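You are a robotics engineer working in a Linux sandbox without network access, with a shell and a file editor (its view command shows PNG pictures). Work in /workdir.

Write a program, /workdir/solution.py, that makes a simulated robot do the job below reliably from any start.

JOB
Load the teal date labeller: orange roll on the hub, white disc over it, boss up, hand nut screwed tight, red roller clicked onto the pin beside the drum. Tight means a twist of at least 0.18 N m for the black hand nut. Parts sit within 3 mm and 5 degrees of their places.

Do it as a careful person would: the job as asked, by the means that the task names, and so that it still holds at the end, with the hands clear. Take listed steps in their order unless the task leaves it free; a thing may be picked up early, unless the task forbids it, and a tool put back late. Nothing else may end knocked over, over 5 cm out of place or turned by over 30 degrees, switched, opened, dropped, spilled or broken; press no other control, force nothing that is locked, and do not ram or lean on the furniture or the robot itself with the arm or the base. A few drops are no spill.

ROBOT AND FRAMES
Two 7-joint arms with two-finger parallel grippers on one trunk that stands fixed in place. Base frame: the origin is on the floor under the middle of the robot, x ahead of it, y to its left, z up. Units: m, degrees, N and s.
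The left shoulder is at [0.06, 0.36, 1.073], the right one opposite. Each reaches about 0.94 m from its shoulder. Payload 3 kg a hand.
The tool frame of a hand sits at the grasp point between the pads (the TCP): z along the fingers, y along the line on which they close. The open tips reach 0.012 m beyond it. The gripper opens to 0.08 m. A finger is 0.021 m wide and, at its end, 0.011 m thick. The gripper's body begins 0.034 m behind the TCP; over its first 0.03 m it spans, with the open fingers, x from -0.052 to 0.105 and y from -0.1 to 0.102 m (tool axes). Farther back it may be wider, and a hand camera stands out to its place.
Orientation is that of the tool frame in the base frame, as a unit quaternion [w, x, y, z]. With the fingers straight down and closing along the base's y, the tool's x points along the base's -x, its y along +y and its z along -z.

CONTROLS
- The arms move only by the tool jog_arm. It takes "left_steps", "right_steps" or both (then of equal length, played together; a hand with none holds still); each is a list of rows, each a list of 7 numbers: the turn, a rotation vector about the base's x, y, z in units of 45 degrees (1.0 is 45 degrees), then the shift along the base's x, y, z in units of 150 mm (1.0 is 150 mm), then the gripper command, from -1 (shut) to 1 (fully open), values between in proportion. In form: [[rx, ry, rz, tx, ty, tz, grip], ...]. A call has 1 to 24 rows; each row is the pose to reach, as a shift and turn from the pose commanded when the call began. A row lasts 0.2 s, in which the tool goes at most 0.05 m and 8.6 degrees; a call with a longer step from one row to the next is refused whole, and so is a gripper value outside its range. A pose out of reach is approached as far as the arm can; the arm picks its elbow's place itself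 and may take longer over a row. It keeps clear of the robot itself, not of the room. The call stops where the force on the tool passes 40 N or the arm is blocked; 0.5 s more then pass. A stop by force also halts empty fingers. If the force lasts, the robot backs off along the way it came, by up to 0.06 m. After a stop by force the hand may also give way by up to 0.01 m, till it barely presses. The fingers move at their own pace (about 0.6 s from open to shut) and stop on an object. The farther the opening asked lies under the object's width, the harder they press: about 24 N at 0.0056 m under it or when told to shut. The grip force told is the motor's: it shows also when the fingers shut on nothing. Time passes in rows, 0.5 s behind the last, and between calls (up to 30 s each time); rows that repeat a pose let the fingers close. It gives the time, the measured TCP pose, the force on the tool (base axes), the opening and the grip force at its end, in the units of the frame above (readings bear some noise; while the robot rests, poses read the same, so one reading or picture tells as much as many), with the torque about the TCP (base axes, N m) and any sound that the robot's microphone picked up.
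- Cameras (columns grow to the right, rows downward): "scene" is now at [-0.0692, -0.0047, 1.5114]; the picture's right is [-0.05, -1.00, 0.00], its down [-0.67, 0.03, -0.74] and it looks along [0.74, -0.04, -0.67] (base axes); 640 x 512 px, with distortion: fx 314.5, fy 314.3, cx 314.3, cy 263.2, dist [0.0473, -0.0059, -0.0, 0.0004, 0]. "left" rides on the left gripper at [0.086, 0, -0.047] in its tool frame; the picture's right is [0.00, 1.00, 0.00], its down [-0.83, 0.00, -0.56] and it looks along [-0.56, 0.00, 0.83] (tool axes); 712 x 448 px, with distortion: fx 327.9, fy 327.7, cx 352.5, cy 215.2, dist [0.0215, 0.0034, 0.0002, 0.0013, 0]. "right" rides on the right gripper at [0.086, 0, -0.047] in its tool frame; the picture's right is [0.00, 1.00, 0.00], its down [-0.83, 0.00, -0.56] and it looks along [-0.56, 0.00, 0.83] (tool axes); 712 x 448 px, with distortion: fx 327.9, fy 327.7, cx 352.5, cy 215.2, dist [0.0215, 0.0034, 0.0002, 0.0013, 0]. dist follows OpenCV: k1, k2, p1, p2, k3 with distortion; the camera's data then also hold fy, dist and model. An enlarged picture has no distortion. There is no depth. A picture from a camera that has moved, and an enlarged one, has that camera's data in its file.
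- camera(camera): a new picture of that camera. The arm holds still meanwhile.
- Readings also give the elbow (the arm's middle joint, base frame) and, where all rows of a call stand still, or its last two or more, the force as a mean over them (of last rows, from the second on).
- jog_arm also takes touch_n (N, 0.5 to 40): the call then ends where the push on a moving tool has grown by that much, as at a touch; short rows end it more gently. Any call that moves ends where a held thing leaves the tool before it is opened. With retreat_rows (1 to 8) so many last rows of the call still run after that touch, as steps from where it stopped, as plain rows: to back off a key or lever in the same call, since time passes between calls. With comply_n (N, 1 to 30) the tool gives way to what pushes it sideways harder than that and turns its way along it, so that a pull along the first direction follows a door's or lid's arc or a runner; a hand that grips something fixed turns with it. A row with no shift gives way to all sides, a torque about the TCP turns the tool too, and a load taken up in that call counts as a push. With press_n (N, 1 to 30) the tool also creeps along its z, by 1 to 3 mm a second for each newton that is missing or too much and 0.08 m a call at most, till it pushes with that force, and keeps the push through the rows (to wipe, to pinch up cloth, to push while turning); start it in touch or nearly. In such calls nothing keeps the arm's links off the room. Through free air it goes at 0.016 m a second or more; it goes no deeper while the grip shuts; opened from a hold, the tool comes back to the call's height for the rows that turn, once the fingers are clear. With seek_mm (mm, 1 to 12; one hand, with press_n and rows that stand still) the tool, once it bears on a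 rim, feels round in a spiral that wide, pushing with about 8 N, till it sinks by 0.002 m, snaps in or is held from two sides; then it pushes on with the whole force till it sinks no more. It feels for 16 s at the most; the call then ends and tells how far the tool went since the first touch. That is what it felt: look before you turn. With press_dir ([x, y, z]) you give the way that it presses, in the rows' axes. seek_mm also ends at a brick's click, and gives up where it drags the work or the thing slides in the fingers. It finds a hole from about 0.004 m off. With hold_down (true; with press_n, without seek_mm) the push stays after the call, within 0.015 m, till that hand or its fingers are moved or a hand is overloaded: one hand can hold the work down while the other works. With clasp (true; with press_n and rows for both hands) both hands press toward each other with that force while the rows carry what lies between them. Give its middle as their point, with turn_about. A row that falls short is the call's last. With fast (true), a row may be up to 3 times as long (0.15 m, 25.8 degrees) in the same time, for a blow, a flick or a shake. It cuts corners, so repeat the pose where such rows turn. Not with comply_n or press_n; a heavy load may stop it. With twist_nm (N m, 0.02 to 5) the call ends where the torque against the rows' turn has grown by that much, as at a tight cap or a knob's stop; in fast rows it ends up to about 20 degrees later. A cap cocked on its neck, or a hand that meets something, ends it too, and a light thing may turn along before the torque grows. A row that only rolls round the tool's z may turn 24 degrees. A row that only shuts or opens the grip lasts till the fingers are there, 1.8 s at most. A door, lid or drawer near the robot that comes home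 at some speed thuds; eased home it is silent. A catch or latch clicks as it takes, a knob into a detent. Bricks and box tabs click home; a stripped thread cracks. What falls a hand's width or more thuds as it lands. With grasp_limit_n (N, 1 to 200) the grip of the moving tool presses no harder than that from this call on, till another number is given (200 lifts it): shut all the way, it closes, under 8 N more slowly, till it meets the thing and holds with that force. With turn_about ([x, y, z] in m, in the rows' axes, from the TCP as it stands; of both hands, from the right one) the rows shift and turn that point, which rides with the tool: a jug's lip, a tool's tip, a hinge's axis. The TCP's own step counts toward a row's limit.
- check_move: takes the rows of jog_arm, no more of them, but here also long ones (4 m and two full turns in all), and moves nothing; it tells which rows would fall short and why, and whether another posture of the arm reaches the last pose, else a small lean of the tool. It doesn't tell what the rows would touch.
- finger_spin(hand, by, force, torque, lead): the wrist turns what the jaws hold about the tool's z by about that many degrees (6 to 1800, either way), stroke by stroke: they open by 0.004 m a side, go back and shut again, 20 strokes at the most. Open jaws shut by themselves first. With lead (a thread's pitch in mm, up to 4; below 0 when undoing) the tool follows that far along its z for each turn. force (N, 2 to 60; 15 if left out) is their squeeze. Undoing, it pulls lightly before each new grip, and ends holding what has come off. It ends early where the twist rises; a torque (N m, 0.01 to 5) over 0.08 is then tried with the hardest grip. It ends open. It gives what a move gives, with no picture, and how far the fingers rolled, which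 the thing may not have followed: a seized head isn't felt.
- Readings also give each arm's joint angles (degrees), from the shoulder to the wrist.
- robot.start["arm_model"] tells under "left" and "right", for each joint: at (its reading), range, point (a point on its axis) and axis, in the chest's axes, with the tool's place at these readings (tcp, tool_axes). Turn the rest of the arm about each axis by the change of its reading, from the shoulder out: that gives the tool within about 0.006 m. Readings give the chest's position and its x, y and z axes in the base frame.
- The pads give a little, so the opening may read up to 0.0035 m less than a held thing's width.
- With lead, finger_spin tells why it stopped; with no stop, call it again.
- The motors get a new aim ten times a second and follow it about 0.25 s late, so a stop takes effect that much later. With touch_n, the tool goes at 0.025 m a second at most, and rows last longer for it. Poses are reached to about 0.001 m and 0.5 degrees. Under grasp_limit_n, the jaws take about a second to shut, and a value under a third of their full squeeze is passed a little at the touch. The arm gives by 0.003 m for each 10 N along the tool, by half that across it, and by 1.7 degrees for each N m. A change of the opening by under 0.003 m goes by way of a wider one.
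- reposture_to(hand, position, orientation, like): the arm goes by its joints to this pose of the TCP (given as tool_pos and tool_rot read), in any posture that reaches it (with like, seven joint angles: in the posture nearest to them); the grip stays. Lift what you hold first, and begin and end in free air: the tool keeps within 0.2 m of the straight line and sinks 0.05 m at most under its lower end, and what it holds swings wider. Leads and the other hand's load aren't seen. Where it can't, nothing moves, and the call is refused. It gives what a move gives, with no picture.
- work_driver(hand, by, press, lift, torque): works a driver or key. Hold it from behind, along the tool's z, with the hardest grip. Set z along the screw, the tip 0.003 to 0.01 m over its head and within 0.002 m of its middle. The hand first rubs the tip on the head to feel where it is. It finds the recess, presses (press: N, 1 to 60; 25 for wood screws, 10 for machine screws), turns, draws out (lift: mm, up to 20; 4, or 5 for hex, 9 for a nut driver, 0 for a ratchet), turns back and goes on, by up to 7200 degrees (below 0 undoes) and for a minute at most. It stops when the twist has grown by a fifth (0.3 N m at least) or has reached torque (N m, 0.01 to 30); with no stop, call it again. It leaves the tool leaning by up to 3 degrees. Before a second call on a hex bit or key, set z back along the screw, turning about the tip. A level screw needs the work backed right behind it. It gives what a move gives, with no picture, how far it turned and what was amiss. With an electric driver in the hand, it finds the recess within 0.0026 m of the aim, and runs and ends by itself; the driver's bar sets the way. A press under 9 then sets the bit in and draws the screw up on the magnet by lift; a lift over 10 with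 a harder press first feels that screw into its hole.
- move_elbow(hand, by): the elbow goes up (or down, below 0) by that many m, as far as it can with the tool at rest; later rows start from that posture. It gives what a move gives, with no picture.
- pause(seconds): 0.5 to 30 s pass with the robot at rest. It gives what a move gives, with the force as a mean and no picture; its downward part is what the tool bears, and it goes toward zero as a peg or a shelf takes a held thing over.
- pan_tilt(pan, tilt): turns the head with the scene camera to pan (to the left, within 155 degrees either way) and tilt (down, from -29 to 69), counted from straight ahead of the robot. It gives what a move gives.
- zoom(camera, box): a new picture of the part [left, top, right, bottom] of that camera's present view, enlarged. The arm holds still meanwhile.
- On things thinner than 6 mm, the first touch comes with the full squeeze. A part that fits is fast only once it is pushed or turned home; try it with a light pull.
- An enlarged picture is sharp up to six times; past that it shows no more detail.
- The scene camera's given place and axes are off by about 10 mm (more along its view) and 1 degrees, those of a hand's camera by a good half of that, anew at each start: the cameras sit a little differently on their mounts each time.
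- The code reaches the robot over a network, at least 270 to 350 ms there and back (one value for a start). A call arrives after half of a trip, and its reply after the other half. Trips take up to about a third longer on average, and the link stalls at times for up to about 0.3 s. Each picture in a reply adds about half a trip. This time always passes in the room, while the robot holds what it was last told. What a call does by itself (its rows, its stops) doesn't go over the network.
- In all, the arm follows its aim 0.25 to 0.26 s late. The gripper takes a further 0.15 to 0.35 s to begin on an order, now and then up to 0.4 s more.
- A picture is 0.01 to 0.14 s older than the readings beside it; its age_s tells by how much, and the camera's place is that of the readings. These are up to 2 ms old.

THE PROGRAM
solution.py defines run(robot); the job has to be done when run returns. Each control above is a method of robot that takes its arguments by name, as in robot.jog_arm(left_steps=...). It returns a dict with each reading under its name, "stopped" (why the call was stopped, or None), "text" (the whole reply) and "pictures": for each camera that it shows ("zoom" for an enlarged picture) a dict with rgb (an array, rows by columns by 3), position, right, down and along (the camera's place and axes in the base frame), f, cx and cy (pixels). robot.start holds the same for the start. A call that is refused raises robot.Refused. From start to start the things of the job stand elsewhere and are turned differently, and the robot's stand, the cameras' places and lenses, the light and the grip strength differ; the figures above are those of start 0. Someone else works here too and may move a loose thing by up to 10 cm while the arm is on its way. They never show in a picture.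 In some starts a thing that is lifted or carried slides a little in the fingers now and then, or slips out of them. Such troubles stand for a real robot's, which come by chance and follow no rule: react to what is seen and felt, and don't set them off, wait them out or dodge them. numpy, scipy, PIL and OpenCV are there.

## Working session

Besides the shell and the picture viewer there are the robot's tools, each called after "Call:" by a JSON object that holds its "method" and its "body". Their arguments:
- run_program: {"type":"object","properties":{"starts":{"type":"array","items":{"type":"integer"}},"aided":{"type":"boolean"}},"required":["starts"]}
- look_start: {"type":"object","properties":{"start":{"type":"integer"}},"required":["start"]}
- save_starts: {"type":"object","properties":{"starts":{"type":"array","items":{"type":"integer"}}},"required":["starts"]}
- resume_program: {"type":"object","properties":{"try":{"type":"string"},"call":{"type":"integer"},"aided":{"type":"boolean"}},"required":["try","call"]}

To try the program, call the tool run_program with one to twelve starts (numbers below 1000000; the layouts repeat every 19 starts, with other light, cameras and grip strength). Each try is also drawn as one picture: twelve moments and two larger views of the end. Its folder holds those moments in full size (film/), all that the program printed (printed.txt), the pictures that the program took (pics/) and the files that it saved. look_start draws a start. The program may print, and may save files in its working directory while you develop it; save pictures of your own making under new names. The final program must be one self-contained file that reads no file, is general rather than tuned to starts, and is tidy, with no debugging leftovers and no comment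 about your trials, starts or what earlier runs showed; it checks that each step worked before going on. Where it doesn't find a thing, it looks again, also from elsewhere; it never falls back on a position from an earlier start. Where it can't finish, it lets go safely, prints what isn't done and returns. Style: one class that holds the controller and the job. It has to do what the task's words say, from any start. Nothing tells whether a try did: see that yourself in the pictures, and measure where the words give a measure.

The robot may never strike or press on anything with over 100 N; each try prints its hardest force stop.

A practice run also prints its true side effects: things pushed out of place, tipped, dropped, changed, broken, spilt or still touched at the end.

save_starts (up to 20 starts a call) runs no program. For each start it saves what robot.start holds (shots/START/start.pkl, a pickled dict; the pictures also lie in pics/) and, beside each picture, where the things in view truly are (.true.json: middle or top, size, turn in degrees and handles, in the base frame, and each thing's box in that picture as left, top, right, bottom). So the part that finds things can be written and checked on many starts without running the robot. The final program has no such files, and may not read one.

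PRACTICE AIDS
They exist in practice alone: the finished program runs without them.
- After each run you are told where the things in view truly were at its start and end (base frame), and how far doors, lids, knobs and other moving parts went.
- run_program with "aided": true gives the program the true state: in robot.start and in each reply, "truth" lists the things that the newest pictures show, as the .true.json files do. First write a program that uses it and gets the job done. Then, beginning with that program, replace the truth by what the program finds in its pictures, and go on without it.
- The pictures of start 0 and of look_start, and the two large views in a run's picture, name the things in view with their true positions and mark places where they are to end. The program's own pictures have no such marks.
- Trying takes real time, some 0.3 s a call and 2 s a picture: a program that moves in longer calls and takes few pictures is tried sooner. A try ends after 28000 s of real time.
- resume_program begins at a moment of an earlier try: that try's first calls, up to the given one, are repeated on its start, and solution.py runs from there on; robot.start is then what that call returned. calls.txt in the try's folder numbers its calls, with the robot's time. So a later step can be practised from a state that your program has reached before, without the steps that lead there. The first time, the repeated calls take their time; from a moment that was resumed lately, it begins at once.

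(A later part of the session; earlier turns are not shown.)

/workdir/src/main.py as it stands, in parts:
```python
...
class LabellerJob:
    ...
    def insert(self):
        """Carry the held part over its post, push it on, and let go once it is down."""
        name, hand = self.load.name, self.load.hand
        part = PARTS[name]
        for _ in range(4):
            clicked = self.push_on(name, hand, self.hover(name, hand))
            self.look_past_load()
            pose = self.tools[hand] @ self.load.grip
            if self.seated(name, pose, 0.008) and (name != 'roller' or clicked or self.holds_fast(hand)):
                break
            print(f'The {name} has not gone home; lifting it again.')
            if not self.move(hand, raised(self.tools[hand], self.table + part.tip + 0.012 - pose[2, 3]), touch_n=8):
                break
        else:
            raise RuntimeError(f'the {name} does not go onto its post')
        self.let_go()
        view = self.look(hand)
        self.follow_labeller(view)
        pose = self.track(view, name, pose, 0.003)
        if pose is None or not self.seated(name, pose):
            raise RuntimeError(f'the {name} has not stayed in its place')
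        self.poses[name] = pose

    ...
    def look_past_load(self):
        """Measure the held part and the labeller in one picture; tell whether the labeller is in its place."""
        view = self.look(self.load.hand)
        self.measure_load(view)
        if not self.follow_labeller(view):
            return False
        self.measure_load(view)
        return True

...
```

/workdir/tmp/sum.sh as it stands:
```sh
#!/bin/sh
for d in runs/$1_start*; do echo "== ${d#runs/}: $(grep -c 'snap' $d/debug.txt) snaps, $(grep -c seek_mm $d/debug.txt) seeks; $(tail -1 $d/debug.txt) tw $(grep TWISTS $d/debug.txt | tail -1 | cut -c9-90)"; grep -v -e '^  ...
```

Call:
{"method": "run_program", "body": {"starts": [6,29,13,20,5,15,22,49,36,37,28,19], "aided": true}}

```text
start 6: the program ran to its end; ended at 491 s after 265 calls; force stops 0; side effects: none; picture: runs/021_start6/film.png
truly, at the start (base frame, m): date labeller middle [0.644, -0.068, 0.887], turned 86.0 degrees; orange label roll middle [0.568, 0.119, 0.861], turned 34.0 degrees; white guide disc middle [0.764, -0.033, 0.858], turned 71.0 degrees; black hand nut middle [0.548, -0.071, 0.858], turned 170.0 degrees; red ink roller middle [0.776, -0.109, 0.87], turned -10.0 degrees; bench scale tare button middle [0.789, 0.225, 0.869], slid to -0.0 (shut 0.0, open 0.002); scale power switch middle [0.789, 0.338, 0.872], turned to -9.0 degrees (shut -9.0, open 9.0); bench scale middle [0.875, 0.28, 0.859], turned -90.0 degrees; goods-in card middle [0.855, 0.095, 0.85], turned -87.0 degrees
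truly, at the end (base frame, m): date labeller middle [0.643, -0.068, 0.887], turned 86.0 degrees; orange label roll middle [0.64, -0.114, 0.885], turned 17.0 degrees; white guide disc middle [0.64, -0.113, 0.904], turned 94.0 degrees; black hand nut middle [0.64, -0.113, 0.921], turned 145.0 degrees; red ink roller middle [0.624, -0.031, 0.894], turned 7.0 degrees
truly, parts that move: bench scale tare button slides from 0 (shut) to 2 (open) mm: -0 at the start, -0 to -0 on the way, -0 at the end; scale power switch turns from -9 (shut) to 9 (open) degrees: -9 at the start, -9 to -9 on the way, -9 at the end; ink pad lid turns from 0 (shut) to 175 (open) degrees: -0 at the start, -0 to -0 on the way, -0 at the end; print key slides from 0 (shut) to 3 (open) mm: -0 at the start, -0 to -0 on the way, -0 at the end
The labeller is loaded.

start 29: the program ran to its end; ended at 443 s after 238 calls; force stops 0; side effects: none; picture: runs/021_start29/film.png
truly, at the start (base frame, m): date labeller middle [0.551, -0.069, 0.887], turned -87.0 degrees; orange label roll middle [0.528, 0.103, 0.861], turned -37.0 degrees; white guide disc middle [0.672, -0.036, 0.858], turned 80.0 degrees; black hand nut middle [0.445, -0.057, 0.858], turned 146.0 degrees; red ink roller middle [0.638, -0.257, 0.87], turned 176.0 degrees; bench scale tare button middle [0.689, 0.225, 0.869], slid to -0.0 (shut 0.0, open 0.002); goods-in card middle [0.755, 0.095, 0.85], turned -87.0 degrees; scale power switch middle [0.689, 0.338, 0.872], turned to -9.0 degrees (shut -9.0, open 9.0); bench scale middle [0.775, 0.28, 0.859], turned -90.0 degrees
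truly, at the end (base frame, m): date labeller middle [0.55, -0.068, 0.887], turned -87.0 degrees; orange label roll middle [0.548, -0.024, 0.885], turned -47.0 degrees; white guide disc middle [0.547, -0.023, 0.904], turned 96.0 degrees; black hand nut middle [0.548, -0.024, 0.921], turned 117.0 degrees; red ink roller middle [0.574, -0.103, 0.894], turned -167.0 degrees; scale power switch middle [0.689, 0.338, 0.872], turned to -9.0 degrees (shut -9.0, open 9.0)
truly, parts that move: bench scale tare button slides from 0 (shut) to 2 (open) mm: -0 at the start, -0 to -0 on the way, -0 at the end; scale power switch turns from -9 (shut) to 9 (open) degrees: -9 at the start, -9 to -9 on the way, -9 at the end; ink pad lid turns from 0 (shut) to 175 (open) degrees: -0 at the start, -0 to -0 on the way, -0 at the end; print key slides from 0 (shut) to 3 (open) mm: -0 at the start, -0 to -0 on the way, -0 at the end
The labeller is loaded.

start 13: the program ran to its end; ended at 453 s after 251 calls; force stops 0; side effects: none; picture: runs/021_start13/film.png
truly, at the start (base frame, m): date labeller middle [0.637, -0.047, 0.887], turned -85.0 degrees; orange label roll middle [0.609, 0.122, 0.861], turned 124.0 degrees; white guide disc middle [0.701, 0.179, 0.858], turned 165.0 degrees; black hand nut middle [0.672, -0.209, 0.858], turned 75.0 degrees; red ink roller middle [0.786, -0.202, 0.87], turned 148.0 degrees; bench scale tare button middle [0.789, 0.275, 0.869], slid to -0.0 (shut 0.0, open 0.002); goods-in card middle [0.855, 0.145, 0.85], turned -87.0 degrees; scale power switch middle [0.789, 0.388, 0.872], turned to -9.0 degrees (shut -9.0, open 9.0); bench scale middle [0.875, 0.33, 0.859], turned -90.0 degrees; ink pad lid middle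 [1.013, 0.145, 0.866], turned to -0.0 degrees (shut 0.0, open 175.0)
truly, at the end (base frame, m): date labeller middle [0.637, -0.047, 0.887], turned -85.0 degrees; orange label roll middle [0.634, -0.002, 0.885], turned 115.0 degrees; white guide disc middle [0.633, -0.002, 0.904], turned 149.0 degrees; black hand nut middle [0.634, -0.003, 0.921], turned 114.0 degrees; red ink roller middle [0.662, -0.082, 0.894], turned 172.0 degrees
truly, parts that move: bench scale tare button slides from 0 (shut) to 2 (open) mm: -0 at the start, -0 to -0 on the way, -0 at the end; scale power switch turns from -9 (shut) to 9 (open) degrees: -9 at the start, -9 to -9 on the way, -9 at the end; ink pad lid turns from 0 (shut) to 175 (open) degrees: -0 at the start, -0 to -0 on the way, -0 at the end; print key slides from 0 (shut) to 3 (open) mm: -0 at the start, -0 to -0 on the way, -0 at the end; printer power switch turns from -9 (shut) to 9 (open) degrees: -9 at the start, -9 to -9 on the way, -9 at the end; printer lid latch slides from 0 (shut) to 7 (open) mm: -0 at the start, -0 to -0 on the way, -0 at the end
The labeller is loaded.

start 20: the program ran to its end; ended at 434 s after 237 calls; force stops 0; side effects: none; picture: runs/021_start20/film.png
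truly, at the start (base frame, m): date labeller middle [0.605, -0.1, 0.887], turned -93.0 degrees; orange label roll middle [0.532, 0.089, 0.861], turned 68.0 degrees; white guide disc middle [0.662, 0.08, 0.858], turned -30.0 degrees; black hand nut middle [0.543, -0.262, 0.858], turned -119.0 degrees; red ink roller middle [0.74, -0.176, 0.87], turned -135.0 degrees; bench scale tare button middle [0.739, 0.175, 0.869], slid to -0.0 (shut 0.0, open 0.002); scale power switch middle [0.739, 0.288, 0.872], turned to -9.0 degrees (shut -9.0, open 9.0); bench scale middle [0.825, 0.23, 0.859], turned -90.0 degrees; goods-in card middle [0.805, 0.045, 0.85], turned -87.0 degrees
truly, at the end (base frame, m): date labeller middle [0.604, -0.099, 0.887], turned -92.0 degrees; orange label roll middle [0.606, -0.053, 0.885], turned 62.0 degrees; white guide disc middle [0.606, -0.055, 0.904], turned -43.0 degrees; black hand nut middle [0.606, -0.054, 0.921], turned -129.0 degrees; red ink roller middle [0.625, -0.136, 0.894], turned -113.0 degrees
truly, parts that move: bench scale tare button slides from 0 (shut) to 2 (open) mm: -0 at the start, -0 to -0 on the way, -0 at the end; scale power switch turns from -9 (shut) to 9 (open) degrees: -9 at the start, -9 to -9 on the way, -9 at the end; ink pad lid turns from 0 (shut) to 175 (open) degrees: -0 at the start, -0 to -0 on the way, -0 at the end; print key slides from 0 (shut) to 3 (open) mm: -0 at the start, -0 to -0 on the way, -0 at the end; printer lid latch slides from 0 (shut) to 7 (open) mm: -0 at the start, -0 to -0 on the way, -0 at the end; printer power switch turns from -9 (shut) to 9 (open) degrees: -9 at the start, -9 to -9 on the way, -9 at the end
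The labeller is loaded.

start 5: the program ran to its end; ended at 598 s after 345 calls; force stops 0; side effects: none; picture: runs/021_start5/film.png
truly, at the start (base frame, m): date labeller middle [0.791, -0.121, 0.887], turned 139.0 degrees; orange label roll middle [0.677, 0.087, 0.861], turned 53.0 degrees; white guide disc middle [0.803, 0.121, 0.858], turned -170.0 degrees; black hand nut middle [0.632, -0.233, 0.858], turned 59.0 degrees; red ink roller middle [0.749, -0.261, 0.87], turned 41.0 degrees; bench scale tare button middle [0.889, 0.225, 0.869], slid to -0.0 (shut 0.0, open 0.002)
truly, at the end (base frame, m): date labeller middle [0.79, -0.122, 0.887], turned 138.0 degrees; orange label roll middle [0.824, -0.152, 0.885], turned 33.0 degrees; white guide disc middle [0.823, -0.152, 0.904], turned 166.0 degrees; black hand nut middle [0.824, -0.152, 0.921], turned 36.0 degrees; red ink roller middle [0.749, -0.114, 0.894], turned 51.0 degrees
truly, parts that move: bench scale tare button slides from 0 (shut) to 2 (open) mm: -0 at the start, -0 to -0 on the way, -0 at the end; ink pad lid turns from 0 (shut) to 175 (open) degrees: -0 at the start, -0 to -0 on the way, -0 at the end; scale power switch turns from -9 (shut) to 9 (open) degrees: -9 at the start, -9 to -9 on the way, -9 at the end; printer power switch turns from -9 (shut) to 9 (open) degrees: -9 at the start, -9 to -9 on the way, -9 at the end
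The labeller is loaded.

start 15: the program ran to its end; ended at 471 s after 263 calls; force stops 0; side effects: none; picture: runs/021_start15/film.png
truly, at the start (base frame, m): date labeller middle [0.606, -0.152, 0.887], turned -100.0 degrees; orange label roll middle [0.526, 0.072, 0.861], turned 53.0 degrees; white guide disc middle [0.619, 0.062, 0.858], turned 99.0 degrees; black hand nut middle [0.471, -0.146, 0.858], turned 124.0 degrees; red ink roller middle [0.72, -0.25, 0.87], turned 73.0 degrees; bench scale tare button middle [0.739, 0.175, 0.869], slid to -0.0 (shut 0.0, open 0.002); scale power switch middle [0.739, 0.288, 0.872], turned to -9.0 degrees (shut -9.0, open 9.0); goods-in card middle [0.805, 0.045, 0.85], turned -87.0 degrees; bench scale middle [0.825, 0.23, 0.859], turned -90.0 degrees
truly, at the end (base frame, m): date labeller middle [0.605, -0.152, 0.887], turned -100.0 degrees; orange label roll middle [0.613, -0.108, 0.885], turned 36.0 degrees; white guide disc middle [0.612, -0.108, 0.904], turned 87.0 degrees; black hand nut middle [0.613, -0.107, 0.921], turned 101.0 degrees; red ink roller middle [0.621, -0.191, 0.894], turned 90.0 degrees
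truly, parts that move: bench scale tare button slides from 0 (shut) to 2 (open) mm: -0 at the start, -0 to -0 on the way, -0 at the end; scale power switch turns from -9 (shut) to 9 (open) degrees: -9 at the start, -9 to -9 on the way, -9 at the end; ink pad lid turns from 0 (shut) to 175 (open) degrees: -0 at the start, -0 to -0 on the way, -0 at the end; print key slides from 0 (shut) to 3 (open) mm: -0 at the start, -0 to -0 on the way, -0 at the end
The labeller is loaded.

start 22: the program ran to its end; ended at 492 s after 270 calls; force stops 0; side effects: none; picture: runs/021_start22/film.png
truly, at the start (base frame, m): date labeller middle [0.693, -0.006, 0.887], turned -87.0 degrees; orange label roll middle [0.703, 0.231, 0.861], turned -132.0 degrees; white guide disc middle [0.802, 0.165, 0.858], turned 104.0 degrees; black hand nut middle [0.591, -0.04, 0.858], turned 154.0 degrees; red ink roller middle [0.827, 0.047, 0.87], turned -63.0 degrees; scale power switch middle [0.839, 0.438, 0.872], turned to -9.0 degrees (shut -9.0, open 9.0); bench scale tare button middle [0.839, 0.325, 0.869], slid to -0.0 (shut 0.0, open 0.002)
truly, at the end (base frame, m): date labeller middle [0.693, -0.005, 0.887], turned -87.0 degrees; orange label roll middle [0.691, 0.04, 0.885], turned -168.0 degrees; white guide disc middle [0.691, 0.04, 0.904], turned 91.0 degrees; black hand nut middle [0.691, 0.04, 0.921], turned 142.0 degrees; red ink roller middle [0.717, -0.04, 0.894], turned -72.0 degrees
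truly, parts that move: scale power switch turns from -9 (shut) to 9 (open) degrees: -9 at the start, -9 to -9 on the way, -9 at the end; bench scale tare button slides from 0 (shut) to 2 (open) mm: -0 at the start, -0 to -0 on the way, -0 at the end; ink pad lid turns from 0 (shut) to 175 (open) degrees: -0 at the start, -0 to -0 on the way, -0 at the end; print key slides from 0 (shut) to 3 (open) mm: -0 at the start, -0 to -0 on the way, -0 at the end; printer lid latch slides from 0 (shut) to 7 (open) mm: -0 at the start, -0 to -0 on the way, -0 at the end; printer power switch turns from -9 (shut) to 9 (open) degrees: -9 at the start, -9 to -9 on the way, -9 at the end
The labeller is loaded.

start 49: the program ran to its end; ended at 574 s after 312 calls; force stops 0; side effects: none; picture: runs/021_start49/film.png
truly, at the start (base frame, m): date labeller middle [0.731, 0.002, 0.887], turned -147.0 degrees; orange label roll middle [0.659, 0.188, 0.861], turned 155.0 degrees; white guide disc middle [0.77, 0.218, 0.858], turned -100.0 degrees; black hand nut middle [0.658, -0.134, 0.858], turned -67.0 degrees; red ink roller middle [0.81, -0.129, 0.87], turned -148.0 degrees
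truly, at the end (base frame, m): date labeller middle [0.731, 0.004, 0.887], turned -146.0 degrees; orange label roll middle [0.768, 0.028, 0.885], turned 160.0 degrees; white guide disc middle [0.768, 0.028, 0.904], turned -113.0 degrees; black hand nut middle [0.768, 0.029, 0.921], turned -62.0 degrees; red ink roller middle [0.713, -0.034, 0.894], turned -143.0 degrees
truly, parts that move: bench scale tare button slides from 0 (shut) to 2 (open) mm: -0 at the start, -0 to -0 on the way, -0 at the end; scale power switch turns from -9 (shut) to 9 (open) degrees: -9 at the start, -9 to -9 on the way, -9 at the end; ink pad lid turns from 0 (shut) to 175 (open) degrees: -0 at the start, -0 to -0 on the way, -0 at the end; print key slides from 0 (shut) to 3 (open) mm: -0 at the start, -0 to -0 on the way, -0 at the end
The labeller is loaded.

start 36: the program ran to its end; ended at 459 s after 251 calls; force stops 0; side effects: none; picture: runs/021_start36/film.png
truly, at the start (base frame, m): date labeller middle [0.672, 0.041, 0.887], turned 92.0 degrees; orange label roll middle [0.671, 0.261, 0.861], turned -149.0 degrees; white guide disc middle [0.811, 0.043, 0.858], turned 121.0 degrees; black hand nut middle [0.635, -0.13, 0.858], turned -58.0 degrees; red ink roller middle [0.71, -0.144, 0.87], turned -135.0 degrees; bench scale tare button middle [0.839, 0.325, 0.869], slid to -0.0 (shut 0.0, open 0.002); scale power switch middle [0.839, 0.438, 0.872], turned to -9.0 degrees (shut -9.0, open 9.0)
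truly, at the end (base frame, m): date labeller middle [0.671, 0.04, 0.887], turned 92.0 degrees; orange label roll middle [0.672, -0.004, 0.885], turned -171.0 degrees; white guide disc middle [0.672, -0.004, 0.904], turned 82.0 degrees; black hand nut middle [0.672, -0.005, 0.921], turned -76.0 degrees; red ink roller middle [0.648, 0.076, 0.894], turned -116.0 degrees
truly, parts that move: bench scale tare button slides from 0 (shut) to 2 (open) mm: -0 at the start, -0 to -0 on the way, -0 at the end; scale power switch turns from -9 (shut) to 9 (open) degrees: -9 at the start, -9 to -9 on the way, -9 at the end; ink pad lid turns from 0 (shut) to 175 (open) degrees: -0 at the start, -0 to -0 on the way, -0 at the end
The labeller is loaded.

start 37: the program ran to its end; ended at 455 s after 253 calls; force stops 0; side effects: none; picture: runs/021_start37/film.png
truly, at the start (base frame, m): date labeller middle [0.739, -0.025, 0.887], turned 28.0 degrees; orange label roll middle [0.666, 0.205, 0.861], turned 53.0 degrees; white guide disc middle [0.834, 0.175, 0.858], turned -177.0 degrees; black hand nut middle [0.791, -0.186, 0.858], turned 161.0 degrees; red ink roller middle [0.856, -0.185, 0.87], turned 128.0 degrees; bench scale tare button middle [0.889, 0.275, 0.869], slid to -0.0 (shut 0.0, open 0.002); scale power switch middle [0.889, 0.388, 0.872], turned to -9.0 degrees (shut -9.0, open 9.0)
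truly, at the end (base frame, m): date labeller middle [0.737, -0.026, 0.887], turned 28.0 degrees; orange label roll middle [0.698, -0.047, 0.885], turned 36.0 degrees; white guide disc middle [0.698, -0.046, 0.904], turned 164.0 degrees; black hand nut middle [0.698, -0.047, 0.921], turned 154.0 degrees; red ink roller middle [0.758, 0.011, 0.894], turned 143.0 degrees
truly, parts that move: bench scale tare button slides from 0 (shut) to 2 (open) mm: -0 at the start, -0 to -0 on the way, -0 at the end; scale power switch turns from -9 (shut) to 9 (open) degrees: -9 at the start, -9 to -9 on the way, -9 at the end; ink pad lid turns from 0 (shut) to 175 (open) degrees: -0 at the start, -0 to -0 on the way, -0 at the end; print key slides from 0 (shut) to 3 (open) mm: -0 at the start, -0 to -0 on the way, -0 at the end; printer lid latch slides from 0 (shut) to 7 (open) mm: -0 at the start, -0 to -0 on the way, -0 at the end; printer power switch turns from -9 (shut) to 9 (open) degrees: -9 at the start, -9 to -9 on the way, -9 at the end
The labeller is loaded.

start 28: the program ran to its end; ended at 425 s after 234 calls; force stops 0; side effects: none; picture: runs/021_start28/film.png
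truly, at the start (base frame, m): date labeller middle [0.66, 0.038, 0.887], turned -165.0 degrees; orange label roll middle [0.637, 0.2, 0.861], turned -48.0 degrees; white guide disc middle [0.739, 0.233, 0.858], turned -142.0 degrees; black hand nut middle [0.571, -0.113, 0.858], turned 84.0 degrees; red ink roller middle [0.797, -0.033, 0.87], turned 33.0 degrees; bench scale tare button middle [0.839, 0.375, 0.869], slid to -0.0 (shut 0.0, open 0.002); scale power switch middle [0.839, 0.488, 0.872], turned to -9.0 degrees (shut -9.0, open 9.0); goods-in card middle [0.905, 0.245, 0.85], turned -87.0 degrees; bench scale middle [0.925, 0.43, 0.859], turned -90.0 degrees
truly, at the end (base frame, m): date labeller middle [0.66, 0.038, 0.887], turned -165.0 degrees; orange label roll middle [0.704, 0.05, 0.885], turned -59.0 degrees; white guide disc middle [0.703, 0.049, 0.904], turned -157.0 degrees; black hand nut middle [0.704, 0.05, 0.921], turned 73.0 degrees; red ink roller middle [0.631, 0.008, 0.894], turned 20.0 degrees
truly, parts that move: bench scale tare button slides from 0 (shut) to 2 (open) mm: -0 at the start, -0 to -0 on the way, -0 at the end; scale power switch turns from -9 (shut) to 9 (open) degrees: -9 at the start, -9 to -9 on the way, -9 at the end; ink pad lid turns from 0 (shut) to 175 (open) degrees: -0 at the start, -0 to -0 on the way, -0 at the end; print key slides from 0 (shut) to 3 (open) mm: -0 at the start, -0 to -0 on the way, -0 at the end
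The labeller is loaded.

start 19: the program ran to its end; ended at 427 s after 248 calls; force stops 0; side effects: none; picture: runs/021_start19/film.png
truly, at the start (base frame, m): date labeller middle [0.634, -0.038, 0.887], turned 14.0 degrees; orange label roll middle [0.583, 0.153, 0.861], turned 45.0 degrees; white guide disc middle [0.704, 0.151, 0.858], turned -52.0 degrees; black hand nut middle [0.658, -0.21, 0.858], turned 68.0 degrees; red ink roller middle [0.721, -0.152, 0.87], turned -10.0 degrees; bench scale tare button middle [0.789, 0.275, 0.869], slid to -0.0 (shut 0.0, open 0.002); scale power switch middle [0.789, 0.388, 0.872], turned to -9.0 degrees (shut -9.0, open 9.0); goods-in card middle [0.855, 0.145, 0.85], turned -87.0 degrees; bench scale middle [0.875, 0.33, 0.859], turned -90.0 degrees
truly, at the end (base frame, m): date labeller middle [0.634, -0.038, 0.887], turned 14.0 degrees; orange label roll middle [0.59, -0.05, 0.885], turned 28.0 degrees; white guide disc middle [0.591, -0.05, 0.904], turned -76.0 degrees; black hand nut middle [0.59, -0.049, 0.921], turned 62.0 degrees; red ink roller middle [0.663, -0.008, 0.894], turned -27.0 degrees
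truly, parts that move: bench scale tare button slides from 0 (shut) to 2 (open) mm: -0 at the start, -0 to -0 on the way, -0 at the end; scale power switch turns from -9 (shut) to 9 (open) degrees: -9 at the start, -9 to -9 on the way, -9 at the end; ink pad lid turns from 0 (shut) to 175 (open) degrees: -0 at the start, -0 to -0 on the way, -0 at the end; print key slides from 0 (shut) to 3 (open) mm: -0 at the start, -0 to -0 on the way, -0 at the end; printer lid latch slides from 0 (shut) to 7 (open) mm: -0 at the start, -0 to -0 on the way, -0 at the end; printer power switch turns from -9 (shut) to 9 (open) degrees: -9 at the start, -9 to -9 on the way, -9 at the end
The labeller is loaded.
```

```bash
cd /workdir; tmp/sum.sh 021; grep -h -e SPOT -e UPSET -e "VIA" -e "felt" runs/021_*/debug.txt | cut -c1-200; grep -h -A1 "^start\|truly, at the start" /dev/null; for d in runs/021_*; do grep -h "PLAN" $d/debug.txt | awk '{printf "%s:%s L%s y%s ", $2,substr($3,1,1),$5,$7}'; echo; done
```

```text
== 021_start13: 1 snaps, 1 seeks; real 747 cpu 20 calls 251 sim 453.2 tw  [0.1, 0.2, 0.13, 0.24, 0.28, 0.28]
== 021_start15: 1 snaps, 0 seeks; real 754 cpu 28 calls 263 sim 470.9 tw  [0.07, 0.22, 0.21, 0.27, 0.42]
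      1 the roll is no longer where it was.
== 021_start19: 1 snaps, 0 seeks; real 726 cpu 19 calls 248 sim 426.5 tw  [0.05, 0.1, 0.12, 0.1, 0.09, 0.17, 0.29, 0.27, 0.43]
== 021_start20: 1 snaps, 0 seeks; real 712 cpu 22 calls 237 sim 433.9 tw  [0.09, 0.19, 0.12, 0.28, 0.33, 0.35]
  LOAD roll change [-3.9  0.7  1.6] [ 0.  -0.3  0. ] now [-3.3  0.7 22. ]
  LOAD roll change [ 3.8  0.8 -1.7] [-0.3  0.3  0. ] now [ 0.6  1.5 20.4]
== 021_start22: 1 snaps, 0 seeks; real 779 cpu 29 calls 270 sim 491.8 tw  [0.1, 0.08, 0.21, 0.09, 0.44, 0.36]
      2 the roll is no longer where it was.
== 021_start28: 1 snaps, 0 seeks; real 685 cpu 19 calls 234 sim 424.6 tw  [0.03, 0.05, 0.13, 0.23, 0.26, 0.3]
== 021_start29: 1 snaps, 0 seeks; real 729 cpu 22 calls 238 sim 442.9 tw  [0.07, 0.24, 0.19, 0.14, 0.38, 0.5]
== 021_start36: 1 snaps, 0 seeks; real 729 cpu 16 calls 251 sim 458.9 tw  [0.08, 0.19, 0.05, 0.28, 0.19, 0.24, 0.38]
== 021_start37: 1 snaps, 0 seeks; real 748 cpu 17 calls 253 sim 454.5 tw  [0.07, 0.09, 0.24, 0.29, 0.34]
== 021_start49: 1 snaps, 3 seeks; real 927 cpu 41 calls 312 sim 573.9 tw  [0.08, 0.15, 0.2, 0.23, 0.26, 0.38]
      1 the roll slipped out of the fingers.
      3 The nut has not gone home; lifting it again.
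  LOAD nut change [-7.7  0.3  6.7] [ 0.2 -6.6 -0.5] now [-8.5  0.3 22.1]
  LOAD nut change [ 4.6  0.1 -7.2] [  0.2 -14.3   0.1] now [-3.8  0.4 14.9]
  LOAD nut change [ 2.9 -0.1  2.1] [-0.4 14.8  2.2] now [-0.6  0.4 16.8]
  LOAD nut change [ 4.6  0.2 -1.9] [-0.5  5.4  1. ] now [ 2.7  0.6 16.5]
  LOAD nut change [-1.3 -0.  -4.4] [ -0.  -19.2  -0.7] now [ 1.1  0.7 12.1]
  LOAD nut change [-6.1 -0.   7.3] [-0.1 12.1  3.9] now [-3.7  0.8 19.3]
== 021_start5: 1 snaps, 0 seeks; real 901 cpu 30 calls 345 sim 598.2 tw  [0.23, 0.42, 0.4]
== 021_start6: 1 snaps, 0 seeks; real 826 cpu 55 calls 265 sim 491.2 tw  [0.1, 0.14, 0.16, 0.22, 0.12, 0.14, 0.18, 0.31, 0.39]
      1 the roll slipped out of the fingers.
      1 the roll is no longer where it was.
  felt table 0.8504
  felt table 0.8504
  felt table 0.8506
  felt table 0.8506
  felt table 0.8505
  felt table 0.8506
  felt table 0.8505
  felt table 0.8504
  felt table 0.8506
  felt table 0.8505
  UPSET roll [658.5 189.4 851.1] yaw 108.1 slant 0.0 mid [658.5 189.4 862.1] truth [0.659, 0.187, 0.861] yaw 153.0 tilt 0 [0.85, 0.872] 9.8s
  felt table 0.8504
  PLAN disc left lean 0 yaw -18 VIA TABLE cost 5.2 0.6s
  SPOT [728.3  71.9 868.1] yaw -23.3 slant 179.7 lean 0 needed 0 0.1s
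  UPSET disc [726.8  71.9 850.3] yaw 0.0 slant 0.2 mid [726.8  71.9 858.3] truth [0.728, 0.073, 0.858] yaw -175.0 tilt 0 [0.85, 0.866] 13.0s
  felt table 0.8505
  UPSET roll [567.2 116.9 850.9] yaw 1.1 slant 0.4 mid [567.2 116.9 861.9] truth [0.567, 0.118, 0.861] yaw 32.0 tilt 0 [0.85, 0.872] 10.9s
  UPSET roll [638.6  88.5 851.5] yaw 0.3 slant 0.9 mid [638.8  88.5 862.5] truth [0.639, 0.09, 0.861] yaw 31.0 tilt 0 [0.85, 0.872] 7.9s
roll:r L0 y41 disc:l L0 y-16 nut:r L0 y-16 roller:r L21 y2 
roll:l L0 y-32 roll:l L0 y-25 disc:r L0 y37 nut:r L0 y28 roller:r L7 y-1 
roll:l L0 y-21 disc:l L0 y-18 nut:r L0 y14 roller:r L0 y17 
roll:l L0 y-30 disc:l L0 y-25 nut:r L0 y17 roller:r L21 y0 
roll:l L0 y-11 roll:l L0 y-26 roll:l L0 y9 disc:l L0 y-15 nut:r L0 y21 roller:l L21 y-22 
roll:l L0 y-15 disc:l L0 y-11 nut:r L0 y26 roller:r L7 y19 
roll:l L0 y-29 disc:r L14 y18 nut:l L0 y-32 roller:r L0 y10 
roll:l L0 y-9 disc:l L7 y7 nut:r L0 y22 roller:r L0 y18 
roll:l L0 y-14 disc:l L7 y-14 nut:r L0 y13 roller:r L7 y12 
roll:l L7 y-16 roll:l L7 y-31 disc:l L0 y-11 nut:l L0 y-55 roller:r L0 y17 
roll:r L7 y36 disc:l L0 y-18 disc:r L7 y33 nut:r L7 y12 roller:r L0 y8 
roll:r L0 y43 roll:l L0 y-26 roll:l L0 y-25 disc:r L0 y-0 nut:r L0 y26 roller:r L14 y14 
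```

```bash
cd /workdir && grep -v "^   c" runs/021_start22/debug.txt | grep -A22 "PLAN roll" | head -36 | cut -c1-190; echo; grep -A75 "PLAN nut" runs/021_start49/debug.txt | cut -c1-215 | sed 's/ *truth/ T/; s/measure_load/ml/; s/follow_labeller/fl/'
```

```text
  PLAN roll left lean 0 yaw -11 direct cost 2.0 5.5s
  LOOK 13 c42 left pick
  fit roll [place_part] [703.5 232.3 850.6] yaw -0.0 slant 0.0 share 0.79 moved [ 0.3 -0.4 -0.1] truth [0.703, 0.231, 0.861] yaw -132.0 tilt 0 [0.85, 0.872]
  LOOK 14 c45 left pick
  fit roll [place_part] [703.4 232.  850.2] yaw -0.0 slant 0.0 share 0.58 moved [-0.  -0.2 -0.4] truth [0.703, 0.231, 0.861] yaw -132.0 tilt 0 [0.85, 0.872]
Trying to put the roll on the hub: the roll is no longer where it was.
  LOOK 15 c50 left look_from_above
  fit labeller [follow_labeller] [694.8  -4.4 850.5] yaw -87.1 slant 0.0 share 0.94 moved [0.1 0.4 0. ] truth [0.693, -0.006, 0.887] yaw -87.0 tilt 0 [0.85, 0.924]
  find roll [703.6 232.8 850.3] yaw -0.0 slant 0.0 truth [0.703, 0.231, 0.861] yaw -132.0 tilt 0 [0.85, 0.872]
  find disc [802.6 167.1 850.5] yaw -0.0 slant 0.0 truth [0.802, 0.165, 0.858] yaw 104.0 tilt 1 [0.85, 0.867]
  find nut [592.8 -38.2 850.5] yaw 20.5 slant 0.0 truth [0.591, -0.04, 0.858] yaw 154.0 tilt 0 [0.85, 0.867]
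  find roller [828.7  49.2 850.5] yaw -0.0 slant 0.0 truth [0.827, 0.047, 0.87] yaw -63.0 tilt 0 [0.85, 0.89]
  PLAN roll left lean 0 yaw -26 direct cost 2.1 4.0s
  LOOK 16 c54 left pick
  fit roll [place_part] [703.7 232.1 850.2] yaw -0.0 slant 0.0 share 0.84 moved [ 0.2  0.3 -0.1] truth [0.703, 0.231, 0.861] yaw -132.0 tilt 0 [0.85, 0.872]
  LOOK 17 c57 left pick
  fit roll [place_part] [704.  232.  850.5] yaw -0.0 slant 0.0 share 0.57 moved [-0.8  0.9  0.3] truth [0.703, 0.231, 0.861] yaw -132.0 tilt 0 [0.85, 0.872]
Trying to put the roll on the hub: the roll is no longer where it was.
  LOOK 18 c62 left look_from_above
  fit labeller [follow_labeller] [694.7  -4.1 850.5] yaw -87.2 slant 0.0 share 0.95 moved [-0.1  0.4  0. ] truth [0.693, -0.006, 0.887] yaw -87.0 tilt 0 [0.85, 0.924]
  find roll [703.7 233.2 850.3] yaw -0.0 slant 0.0 truth [0.703, 0.231, 0.861] yaw -132.0 tilt 0 [0.85, 0.872]
  find disc [802.6 167.4 850.5] yaw -0.0 slant 0.0 truth [0.802, 0.165, 0.858] yaw 104.0 tilt 1 [0.85, 0.867]
  find nut [592.7 -37.8 850.5] yaw 20.8 slant 0.0 truth [0.591, -0.04, 0.858] yaw 154.0 tilt 0 [0.85, 0.867]
  find roller [828.8  49.4 850.5] yaw -0.0 slant 0.0 truth [0.827, 0.047, 0.87] yaw -63.0 tilt 0 [0.85, 0.89]
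  PLAN roll left lean 0 yaw 9 direct cost 2.2 4.3s
  LOOK 19 c66 left pick
  fit roll [place_part] [703.8 231.9 850.3] yaw -0.0 slant 0.0 share 0.84 moved [ 0.1 -0.3  0. ] truth [0.703, 0.231, 0.861] yaw -132.0 tilt 0 [0.85, 0.872]
  LOOK 20 c70 left pick
  fit roll [place_part] [703.4 232.  850.4] yaw -0.0 slant 0.0 share 0.84 moved [-0.4  0.1  0.1] truth [0.703, 0.231, 0.861] yaw -132.0 tilt 0 [0.85, 0.872]
  LOOK 21 c82 left hover
  fit roll [measure_load] [693.6  40.2 937. ] yaw -36.0 slant 1.2 share 0.75 moved [ 1.6 -0.4 -1.2] truth [0.692, 0.041, 0.949] yaw -168.0 tilt 0 [0.937, 0.96]
  fit roll [measure_load] [693.9  40.  936.8] yaw -36.0 slant 0.9 share 0.76 moved [ 0.9 -0.2 -0.3] truth [0.692, 0.041, 0.949] yaw -168.0 tilt 0 [0.937, 0.96]
  LOAD roll change [-1.6  0.3  1.2] [0.4 1.3 0. ] now [-1.8  0.3 21.2]
  fit labeller [follow_labeller] [694.3  -4.6 850.5] yaw -87.2 slant 0.0 share 0.81 moved [-0.4 -0.6  0. ] truth [0.693, -0.006, 0.887] yaw -87.0 tilt 0 [0.85, 0.924]
  fit roll [measure_load] [693.8  40.1 936.9] yaw -36.0 slant 1.2 share 0.76 moved [ 0.2 -0.1 -0. ] truth [0.692, 0.041, 0.949] yaw -168.0 tilt 0 [0.937, 0.96]
  fit roll [measure_load] [693.4  40.5 937.1] yaw -36.0 slant 1.4 share 0.75 moved [ 0.7 -0.2  0.2] truth [0.692, 0.041, 0.949] yaw -168.0 tilt 0 [0.937, 0.96]

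  PLAN nut left lean 0 yaw -55 direct cost 0.5 0.1s
   c116 t226.2 r n9  at [ 401.7 -366.7 1198.4] yaw -0 err [ 1.7  3.3 -1.6] 0.5 F[-0.2, -0.5, 0.2] T[0.01, 0.0, 0.03] gap 0.08 0.0  
   c117 t228.0 r n1  at [ 399.4 -372.  1200.4] yaw 0 err [-0.6 -2.   0.4] 0.5 F[0.4, 0.0, -0.5] T[-0.02, 0.02, 0.02] gap 0.08 0.1  
   c118 t229.7 l n2  at [ 399.   403.6 1201. ] yaw 0 err [-0.1  0.   0.1] 0.0 F[-0.2, 0.4, -0.2] T[-0.01, 0.0, -0.01] gap 0.0521 0.1  
   c119 t234.1 l n16  at [ 649.8 -129.  1068.2] yaw -54 err [-0.4 -2.3 -2.3] 0.5 F[0.8, -0.3, -0.9] T[0.01, -0.02, 0.02] gap 0.0521 0.1  
   c120 t235.8 l n4  at [ 661.4 -132.8  918.6] yaw -55 err [3.5 0.2 3.2] 0.4 F[-0.7, -0.4, 0.0] T[0.0, -0.01, 0.02] gap 0.0521 0.1  
  LOOK 34 c121 left pick
  fit nut [place_part] [ 658.2 -132.9  850.2] yaw 22.8 slant 0.0 share 1.00 moved [ 0.2  0.1 -0.2] T [0.658, -0.134, 0.858] yaw -67.0 tilt 0 [0.85, 0.867]
   c122 t238.0 l n3  at [ 656.  -132.7  881.6] yaw -54 err [-2.2  0.2 -1.6] 0.4 F[0.2, 0.0, 1.2] T[0.01, 0.01, 0.0] gap 0.0521 0.0  
   c123 t239.1 l n1  at [ 657.9 -133.6  883.1] yaw -54 err [-0.3 -0.7 -0.1] 0.4 F[0.5, -0.4, 0.2] T[0.02, 0.03, -0.05] gap 0.0521 0.0  
   c124 t240.7 l n1 {'touch_n': 4} at [ 659.2 -132.5  866.7] yaw -55 err [1.  0.4 1.5] 0.5 F[0.1, -0.8, -0.2] T[0.02, -0.02, 0.03] gap 0.0521 0.0  
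  LOOK 35 c125 left pick
  fit nut [place_part] [ 657.7 -132.5  850.3] yaw 22.5 slant 0.0 share 0.85 moved [0.5 0.4 0.1] T [0.658, -0.134, 0.858] yaw -67.0 tilt 0 [0.85, 0.867]
   c126 t242.4 l n1  at [ 658.9 -133.4  864.9] yaw -54 err [ 1.2 -0.9 -0.4] 0.3 F[0.0, -0.2, -0.2] T[-0.03, 0.02, -0.01] gap 0.0521 0.0  
   c127 t243.5 l n1  at [ 658.  -132.3  866. ] yaw -54 err [0.3 0.2 0.7] 0.2 F[0.7, -0.5, -0.5] T[-0.02, -0.03, 0.01] gap 0.0521 0.0  
   c128 t245.6 l n2  at [ 657.5 -131.8  865.7] yaw -54 err [-0.5  0.5 -0.3] 0.0 F[0.2, 0.6, -0.1] T[0.01, 0.04, -0.04] gap 0.0304 23.0  
   c129 t247.7 l n3 {'touch_n': 10} at [ 657.5 -133.7  893.9] yaw -54 err [-0.2 -1.2 -1.1] 0.2 F[0.7, -0.2, 0.1] T[-0.03, 0.0, 0.01] gap 0.0303 22.4  
   c130 t249.4 l n4  at [ 657.4 -132.6  953.9] yaw -54 err [-0.1  1.1 -0. ] 0.0 F[0.1, 0.7, -0.8] T[0.02, -0.01, -0.01] gap 0.0303 22.7  
   c131 t252.2 l n10  at [769.   26.5 955.7] yaw -26 err [ 0.1 -1.3  1.8] 0.6 F[0.1, -0.2, 0.9] T[0.01, -0.03, -0.01] gap 0.0303 22.6  
  LOOK 36 c132 left hover
  fit nut [ml] [768.5  26.7 937.9] yaw 49.8 slant 0.6 share 0.38 moved [-0.5  0.4 -1.8] T [0.771, 0.025, 0.945] yaw -41.0 tilt 2 [0.936, 0.954]
  fit nut [ml] [776.1  23.1 932.9] yaw 51.6 slant 6.3 share 0.66 moved [-0.4  0.5  1.2] T [0.771, 0.025, 0.945] yaw -41.0 tilt 2 [0.936, 0.954]
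  LOAD nut change [-7.7  0.3  6.7] [ 0.2 -6.6 -0.5] now [-8.5  0.3 22.1]
  fit labeller [fl] [730.1   3.2 850.5] yaw -147.4 slant 0.0 share 0.89 moved [-1.5 -0.1  0. ] T [0.731, 0.002, 0.887] yaw -147.0 tilt 0 [0.85, 0.924]
  fit nut [ml] [775.7  23.5 933.5] yaw 52.2 slant 7.2 share 0.69 moved [-0.4  0.4  0.5] T [0.771, 0.025, 0.945] yaw -41.0 tilt 2 [0.936, 0.954]
  fit nut [ml] [772.   25.2 940.2] yaw 50.7 slant 20.6 share 0.80 moved [-0.   0.1  0.3] T [0.771, 0.025, 0.945] yaw -41.0 tilt 2 [0.936, 0.954]
  LOAD nut change [ 4.6  0.1 -7.2] [  0.2 -14.3   0.1] now [-3.8  0.4 14.9]
   c133 t255.8 l n17  at [767.4  28.5 954.4] yaw -55 err [ 0.8  2.2 -0.7] 71.7 F[0.2, -0.4, -0.4] T[0.02, 0.0, -0.02] gap 0.0303 22.4  {'left hand out of reach, approached as far as the arm can': 'row 6 (row 6: the 
   c134 t257.1 l n12  at [764.4  29.3 954.2] yaw -61 err [-2.2  3.   0.4] 65.6 F[0.0, -0.1, 0.1] T[0.01, 0.0, -0.01] gap 0.0303 22.9  {'left hand out of reach, approached as far as the arm can': 'row 2 (row 2: the a
  LOOK 37 c135 left hover
  fit nut [ml] [764.3  28.6 938.9] yaw 16.0 slant 12.7 share 0.80 moved [-0.   0.3  0.1] T [0.765, 0.029, 0.944] yaw -76.0 tilt 7 [0.933, 0.954]
  fit labeller [fl] [730.1   3.5 850.5] yaw -147.4 slant 0.0 share 0.93 moved [0.1 0.3 0. ] T [0.731, 0.002, 0.887] yaw -147.0 tilt 0 [0.85, 0.924]
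  fit nut [ml] [764.2  29.  938.8] yaw 16.5 slant 12.1 share 0.75 moved [-0.1  0.3 -0. ] T [0.765, 0.029, 0.944] yaw -76.0 tilt 7 [0.933, 0.954]
  fit nut [ml] [762.7  31.4 937.2] yaw 14.1 slant 2.2 share 0.80 moved [-0.1  0.  -0.6] T [0.765, 0.029, 0.944] yaw -76.0 tilt 7 [0.933, 0.954]
  LOAD nut change [ 2.9 -0.1  2.1] [-0.4 14.8  2.2] now [-0.6  0.4 16.8]
   c136 t259.2 l n1  at [755.1  33.2 955.8] yaw -61 err [ 1.  -0.9  0.5] 0.1 F[0.3, -0.8, -0.1] T[0.02, 0.01, 0.0] gap 0.0303 22.8  
   c137 t260.6 l n11  at [760.4  31.5 955.2] yaw -77 err [-6.6  4.  -0.1] 57.8 F[0.3, -0.4, -0.8] T[-0.04, 0.01, 0.0] gap 0.0303 22.4  {'left hand out of reach, approached as far as the arm can': 'row 3 (row 3: join
   c138 t261.9 l n8  at [763.2  30.1 956.2] yaw -85 err [-3.8  2.6  0.9] 50.5 F[-0.2, 0.2, -1.0] T[-0.05, 0.01, 0.0] gap 0.0303 22.2  {'left hand out of reach, approached as far as the arm can': 'row 2 (row 2: joint
  LOOK 38 c139 left hover
  fit labeller [fl] [730.2   3.4 850.5] yaw -147.4 slant 0.0 share 0.93 moved [ 0.1 -0.1  0. ] T [0.731, 0.002, 0.887] yaw -147.0 tilt 0 [0.85, 0.924]
   c140 t263.9 l n7 {'touch_n': 4} at [765.   28.7 955.6] yaw -92 err [-2.3  1.1  6.9] 43.2 F[0.2, 0.1, -0.4] T[0.0, 0.03, -0.01] gap 0.0303 22.1  {'left hand out of reach, approached as far as the arm can': 'row 2 
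  LOOK 39 c141 left hover
  fit nut [ml] [763.6  29.9 937.5] yaw -18.2 slant 3.0 share 0.86 moved [-0.1 -0.6 -0.9] T [0.765, 0.028, 0.945] yaw -107.0 tilt 7 [0.935, 0.956]
  LOAD nut change [-0.7 -0.1  0.8] [ 0.   1.5 -0. ] now [-1.7  0.3 18. ]
  fit labeller [fl] [730.2   3.5 850.5] yaw -147.5 slant 0.0 share 0.93 moved [-0.1  0.1  0. ] T [0.731, 0.002, 0.887] yaw -147.0 tilt 0 [0.85, 0.924]
  fit nut [ml] [763.7  29.8 937.1] yaw -18.4 slant 3.5 share 0.80 moved [ 0.  -0.2 -0.4] T [0.765, 0.028, 0.945] yaw -107.0 tilt 7 [0.935, 0.956]
   c142 t265.8 l n7 {'touch_n': 4} at [767.7  27.5 953.9] yaw -98 err [-0.6 -1.2  9. ] 37.2 F[0.0, 0.4, 0.1] T[0.01, 0.01, 0.0] gap 0.0303 22.9  {'left hand out of reach, approached as far as the arm can': 'row 2 (r
  LOOK 40 c143 left hover
  fit nut [ml] [766.3  28.4 935.5] yaw -24.3 slant 3.3 share 0.73 moved [ 0.1 -0.  -0. ] T [0.767, 0.026, 0.944] yaw -113.0 tilt 6 [0.934, 0.954]
  LOAD nut change [ 4.6  0.2 -1.9] [-0.5  5.4  1. ] now [ 2.7  0.6 16.5]
  fit labeller [fl] [730.2   3.7 850.5] yaw -147.5 slant 0.0 share 0.89 moved [0.  0.2 0. ] T [0.731, 0.002, 0.887] yaw -147.0 tilt 0 [0.85, 0.924]
  fit nut [ml] [767.3  32.7 937.6] yaw -26.4 slant 8.9 share 1.00 moved [ 0.2 -0.  -0.4] T [0.767, 0.026, 0.944] yaw -113.0 tilt 6 [0.934, 0.954]
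   c144 t269.3 l n11  at [771.2  26.  955.5] yaw -52 err [ 1.6 -0.5  0. ] 26.7 F[-0.6, -0.6, -0.3] T[0.0, 0.0, 0.03] gap 0.0303 23.1  {'left hand out of reach, approached as far as the arm can': 'row 8 (row 8: joint
   c145 t270.6 l n5  at [772.9  25.8 955.8] yaw -47 err [ 3.3 -0.7  0.3] 21.7 F[0.5, -0.2, 0.2] T[-0.04, -0.01, -0.02] gap 0.0303 22.7  {'left hand out of reach, approached as far as the arm can': 'row 2 (row 2: joi
  LOOK 41 c146 left hover
  fit nut [ml] [770.8  28.4 938.5] yaw 25.3 slant 3.6 share 0.78 moved [ 0.1 -0.2 -0. ] T [0.774, 0.024, 0.945] yaw -62.0 tilt 1 [0.936, 0.954]
  fit nut [ml] [774.7  24.2 935.8] yaw 27.9 slant 2.1 share 0.72 moved [-0.4  0.3  0.5] T [0.774, 0.024, 0.945] yaw -62.0 tilt 1 [0.936, 0.954]
  fit labeller [fl] [730.2   3.4 850.5] yaw -147.4 slant 0.0 share 0.89 moved [ 0.1 -0.2  0. ] T [0.731, 0.002, 0.887] yaw -147.0 tilt 0 [0.85, 0.924]
  fit nut [ml] [770.9  28.4 938.2] yaw 24.8 slant 3.7 share 0.75 moved [ 0.  -0.  -0.2] T [0.774, 0.024, 0.945] yaw -62.0 tilt 1 [0.936, 0.954]
  fit nut [ml] [774.8  24.1 935.5] yaw 28.0 slant 2.0 share 0.72 moved [-0.4  0.4  0.2] T [0.774, 0.024, 0.945] yaw -62.0 tilt 1 [0.936, 0.954]
   c147 t273.2 l n4 {'touch_n': 4} at [774.6  24.  953.2] yaw -41 err [ 5.4 -2.6  4.5] 16.4 F[0.0, -0.2, 0.3] T[0.0, -0.02, 0.0] gap 0.0303 22.5  {'left hand out of reach, approached as far as the arm can': 'row 2 (
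  LOOK 42 c148 left hover
  fit nut [ml] [772.8  26.4 937.3] yaw 31.1 slant 2.3 share 0.85 moved [-0.2  0.2  0.6] T [0.776, 0.023, 0.943] yaw -56.0 tilt 1 [0.935, 0.952]
  fit labeller [fl] [730.3   3.1 850.5] yaw -147.3 slant 0.0 share 0.91 moved [ 0.1 -0.3  0. ] T [0.731, 0.002, 0.887] yaw -147.0 tilt 0 [0.85, 0.924]
   c149 t274.9 l n3 {'touch_n': 4} at [776.   24.5 952.4] yaw -39 err [ 6.1 -1.6  9.1] 13.8 F[-0.2, 0.7, -0.5] T[-0.05, 0.03, 0.04] gap 0.0303 22.3  {'left hand out of reach, approached as far as the arm can': 'row 
  LOOK 43 c150 left hover
  fit labeller [fl] [730.6   3.3 850.5] yaw -147.3 slant 0.0 share 0.91 moved [0.3 0.2 0. ] T [0.731, 0.002, 0.887] yaw -147.0 tilt 0 [0.85, 0.924]
   c151 t276.8 l n6 {'touch_n': 4} at [776.   23.8 949.6] yaw -36 err [ 5.9 -2.6 12.3] 11.5 F[-0.5, -0.2, 0.8] T[-0.03, -0.03, 0.04] gap 0.0303 22.2  {'left hand out of reach, approached as far as the arm can': 'row
   c152 t280.1 l n12 {'press_n': 10, 'press_dir': [0, 0, -1], 'comply_n': 2} at [777.   22.9 942.9] yaw -36 err [ 1.  -0.9 -6.7] 0.2 F[-0.9, 0.0, 9.9] T[0.02, 0.1, 0.0] gap 0.0303 22.9  
   c153 t283.1 l n2 {'press_n': 10, 'press_dir': [0, 0, -1], 'seek_mm': 3} at [778.3  21.2 937.7] yaw -36 err [ 1.3 -1.7 -5.2] 0.3 F[-0.6, -0.1, 0.6] T[0.03, 0.03, 0.01] gap 0.0303 22.0 stopped in row 2 (left hand):
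  LOOK 44 c154 left insert
  fit nut [ml] [776.7  22.8 921.3] yaw 36.3 slant 2.3 share 0.68 moved [ 0.4 -0.2  0.2] T [0.78, 0.02, 0.928] yaw -52.0 tilt 1 [0.919, 0.937]
  fit nut [ml] [784.3  17.1 918.4] yaw 38.6 slant 12.1 share 0.68 moved [-0.3  0.3 -0.7] T [0.78, 0.02, 0.928] yaw -52.0 tilt 1 [0.919, 0.937]
  fit labeller [fl] [730.2   3.4 850.5] yaw -147.3 slant 0.0 share 0.86 moved [-0.4  0.1  0. ] T [0.731, 0.002, 0.887] yaw -147.0 tilt 0 [0.85, 0.924]
  fit nut [ml] [776.9  22.8 921.1] yaw 36.6 slant 1.9 share 0.68 moved [ 0.2 -0.1 -0.1] T [0.78, 0.02, 0.928] yaw -52.0 tilt 1 [0.919, 0.937]
  fit nut [ml] [777.7  22.2 925.7] yaw 36.6 slant 17.0 share 0.78 moved [-0.4  0.3  0.2] T [0.78, 0.02, 0.928] yaw -52.0 tilt 1 [0.919, 0.937]
```

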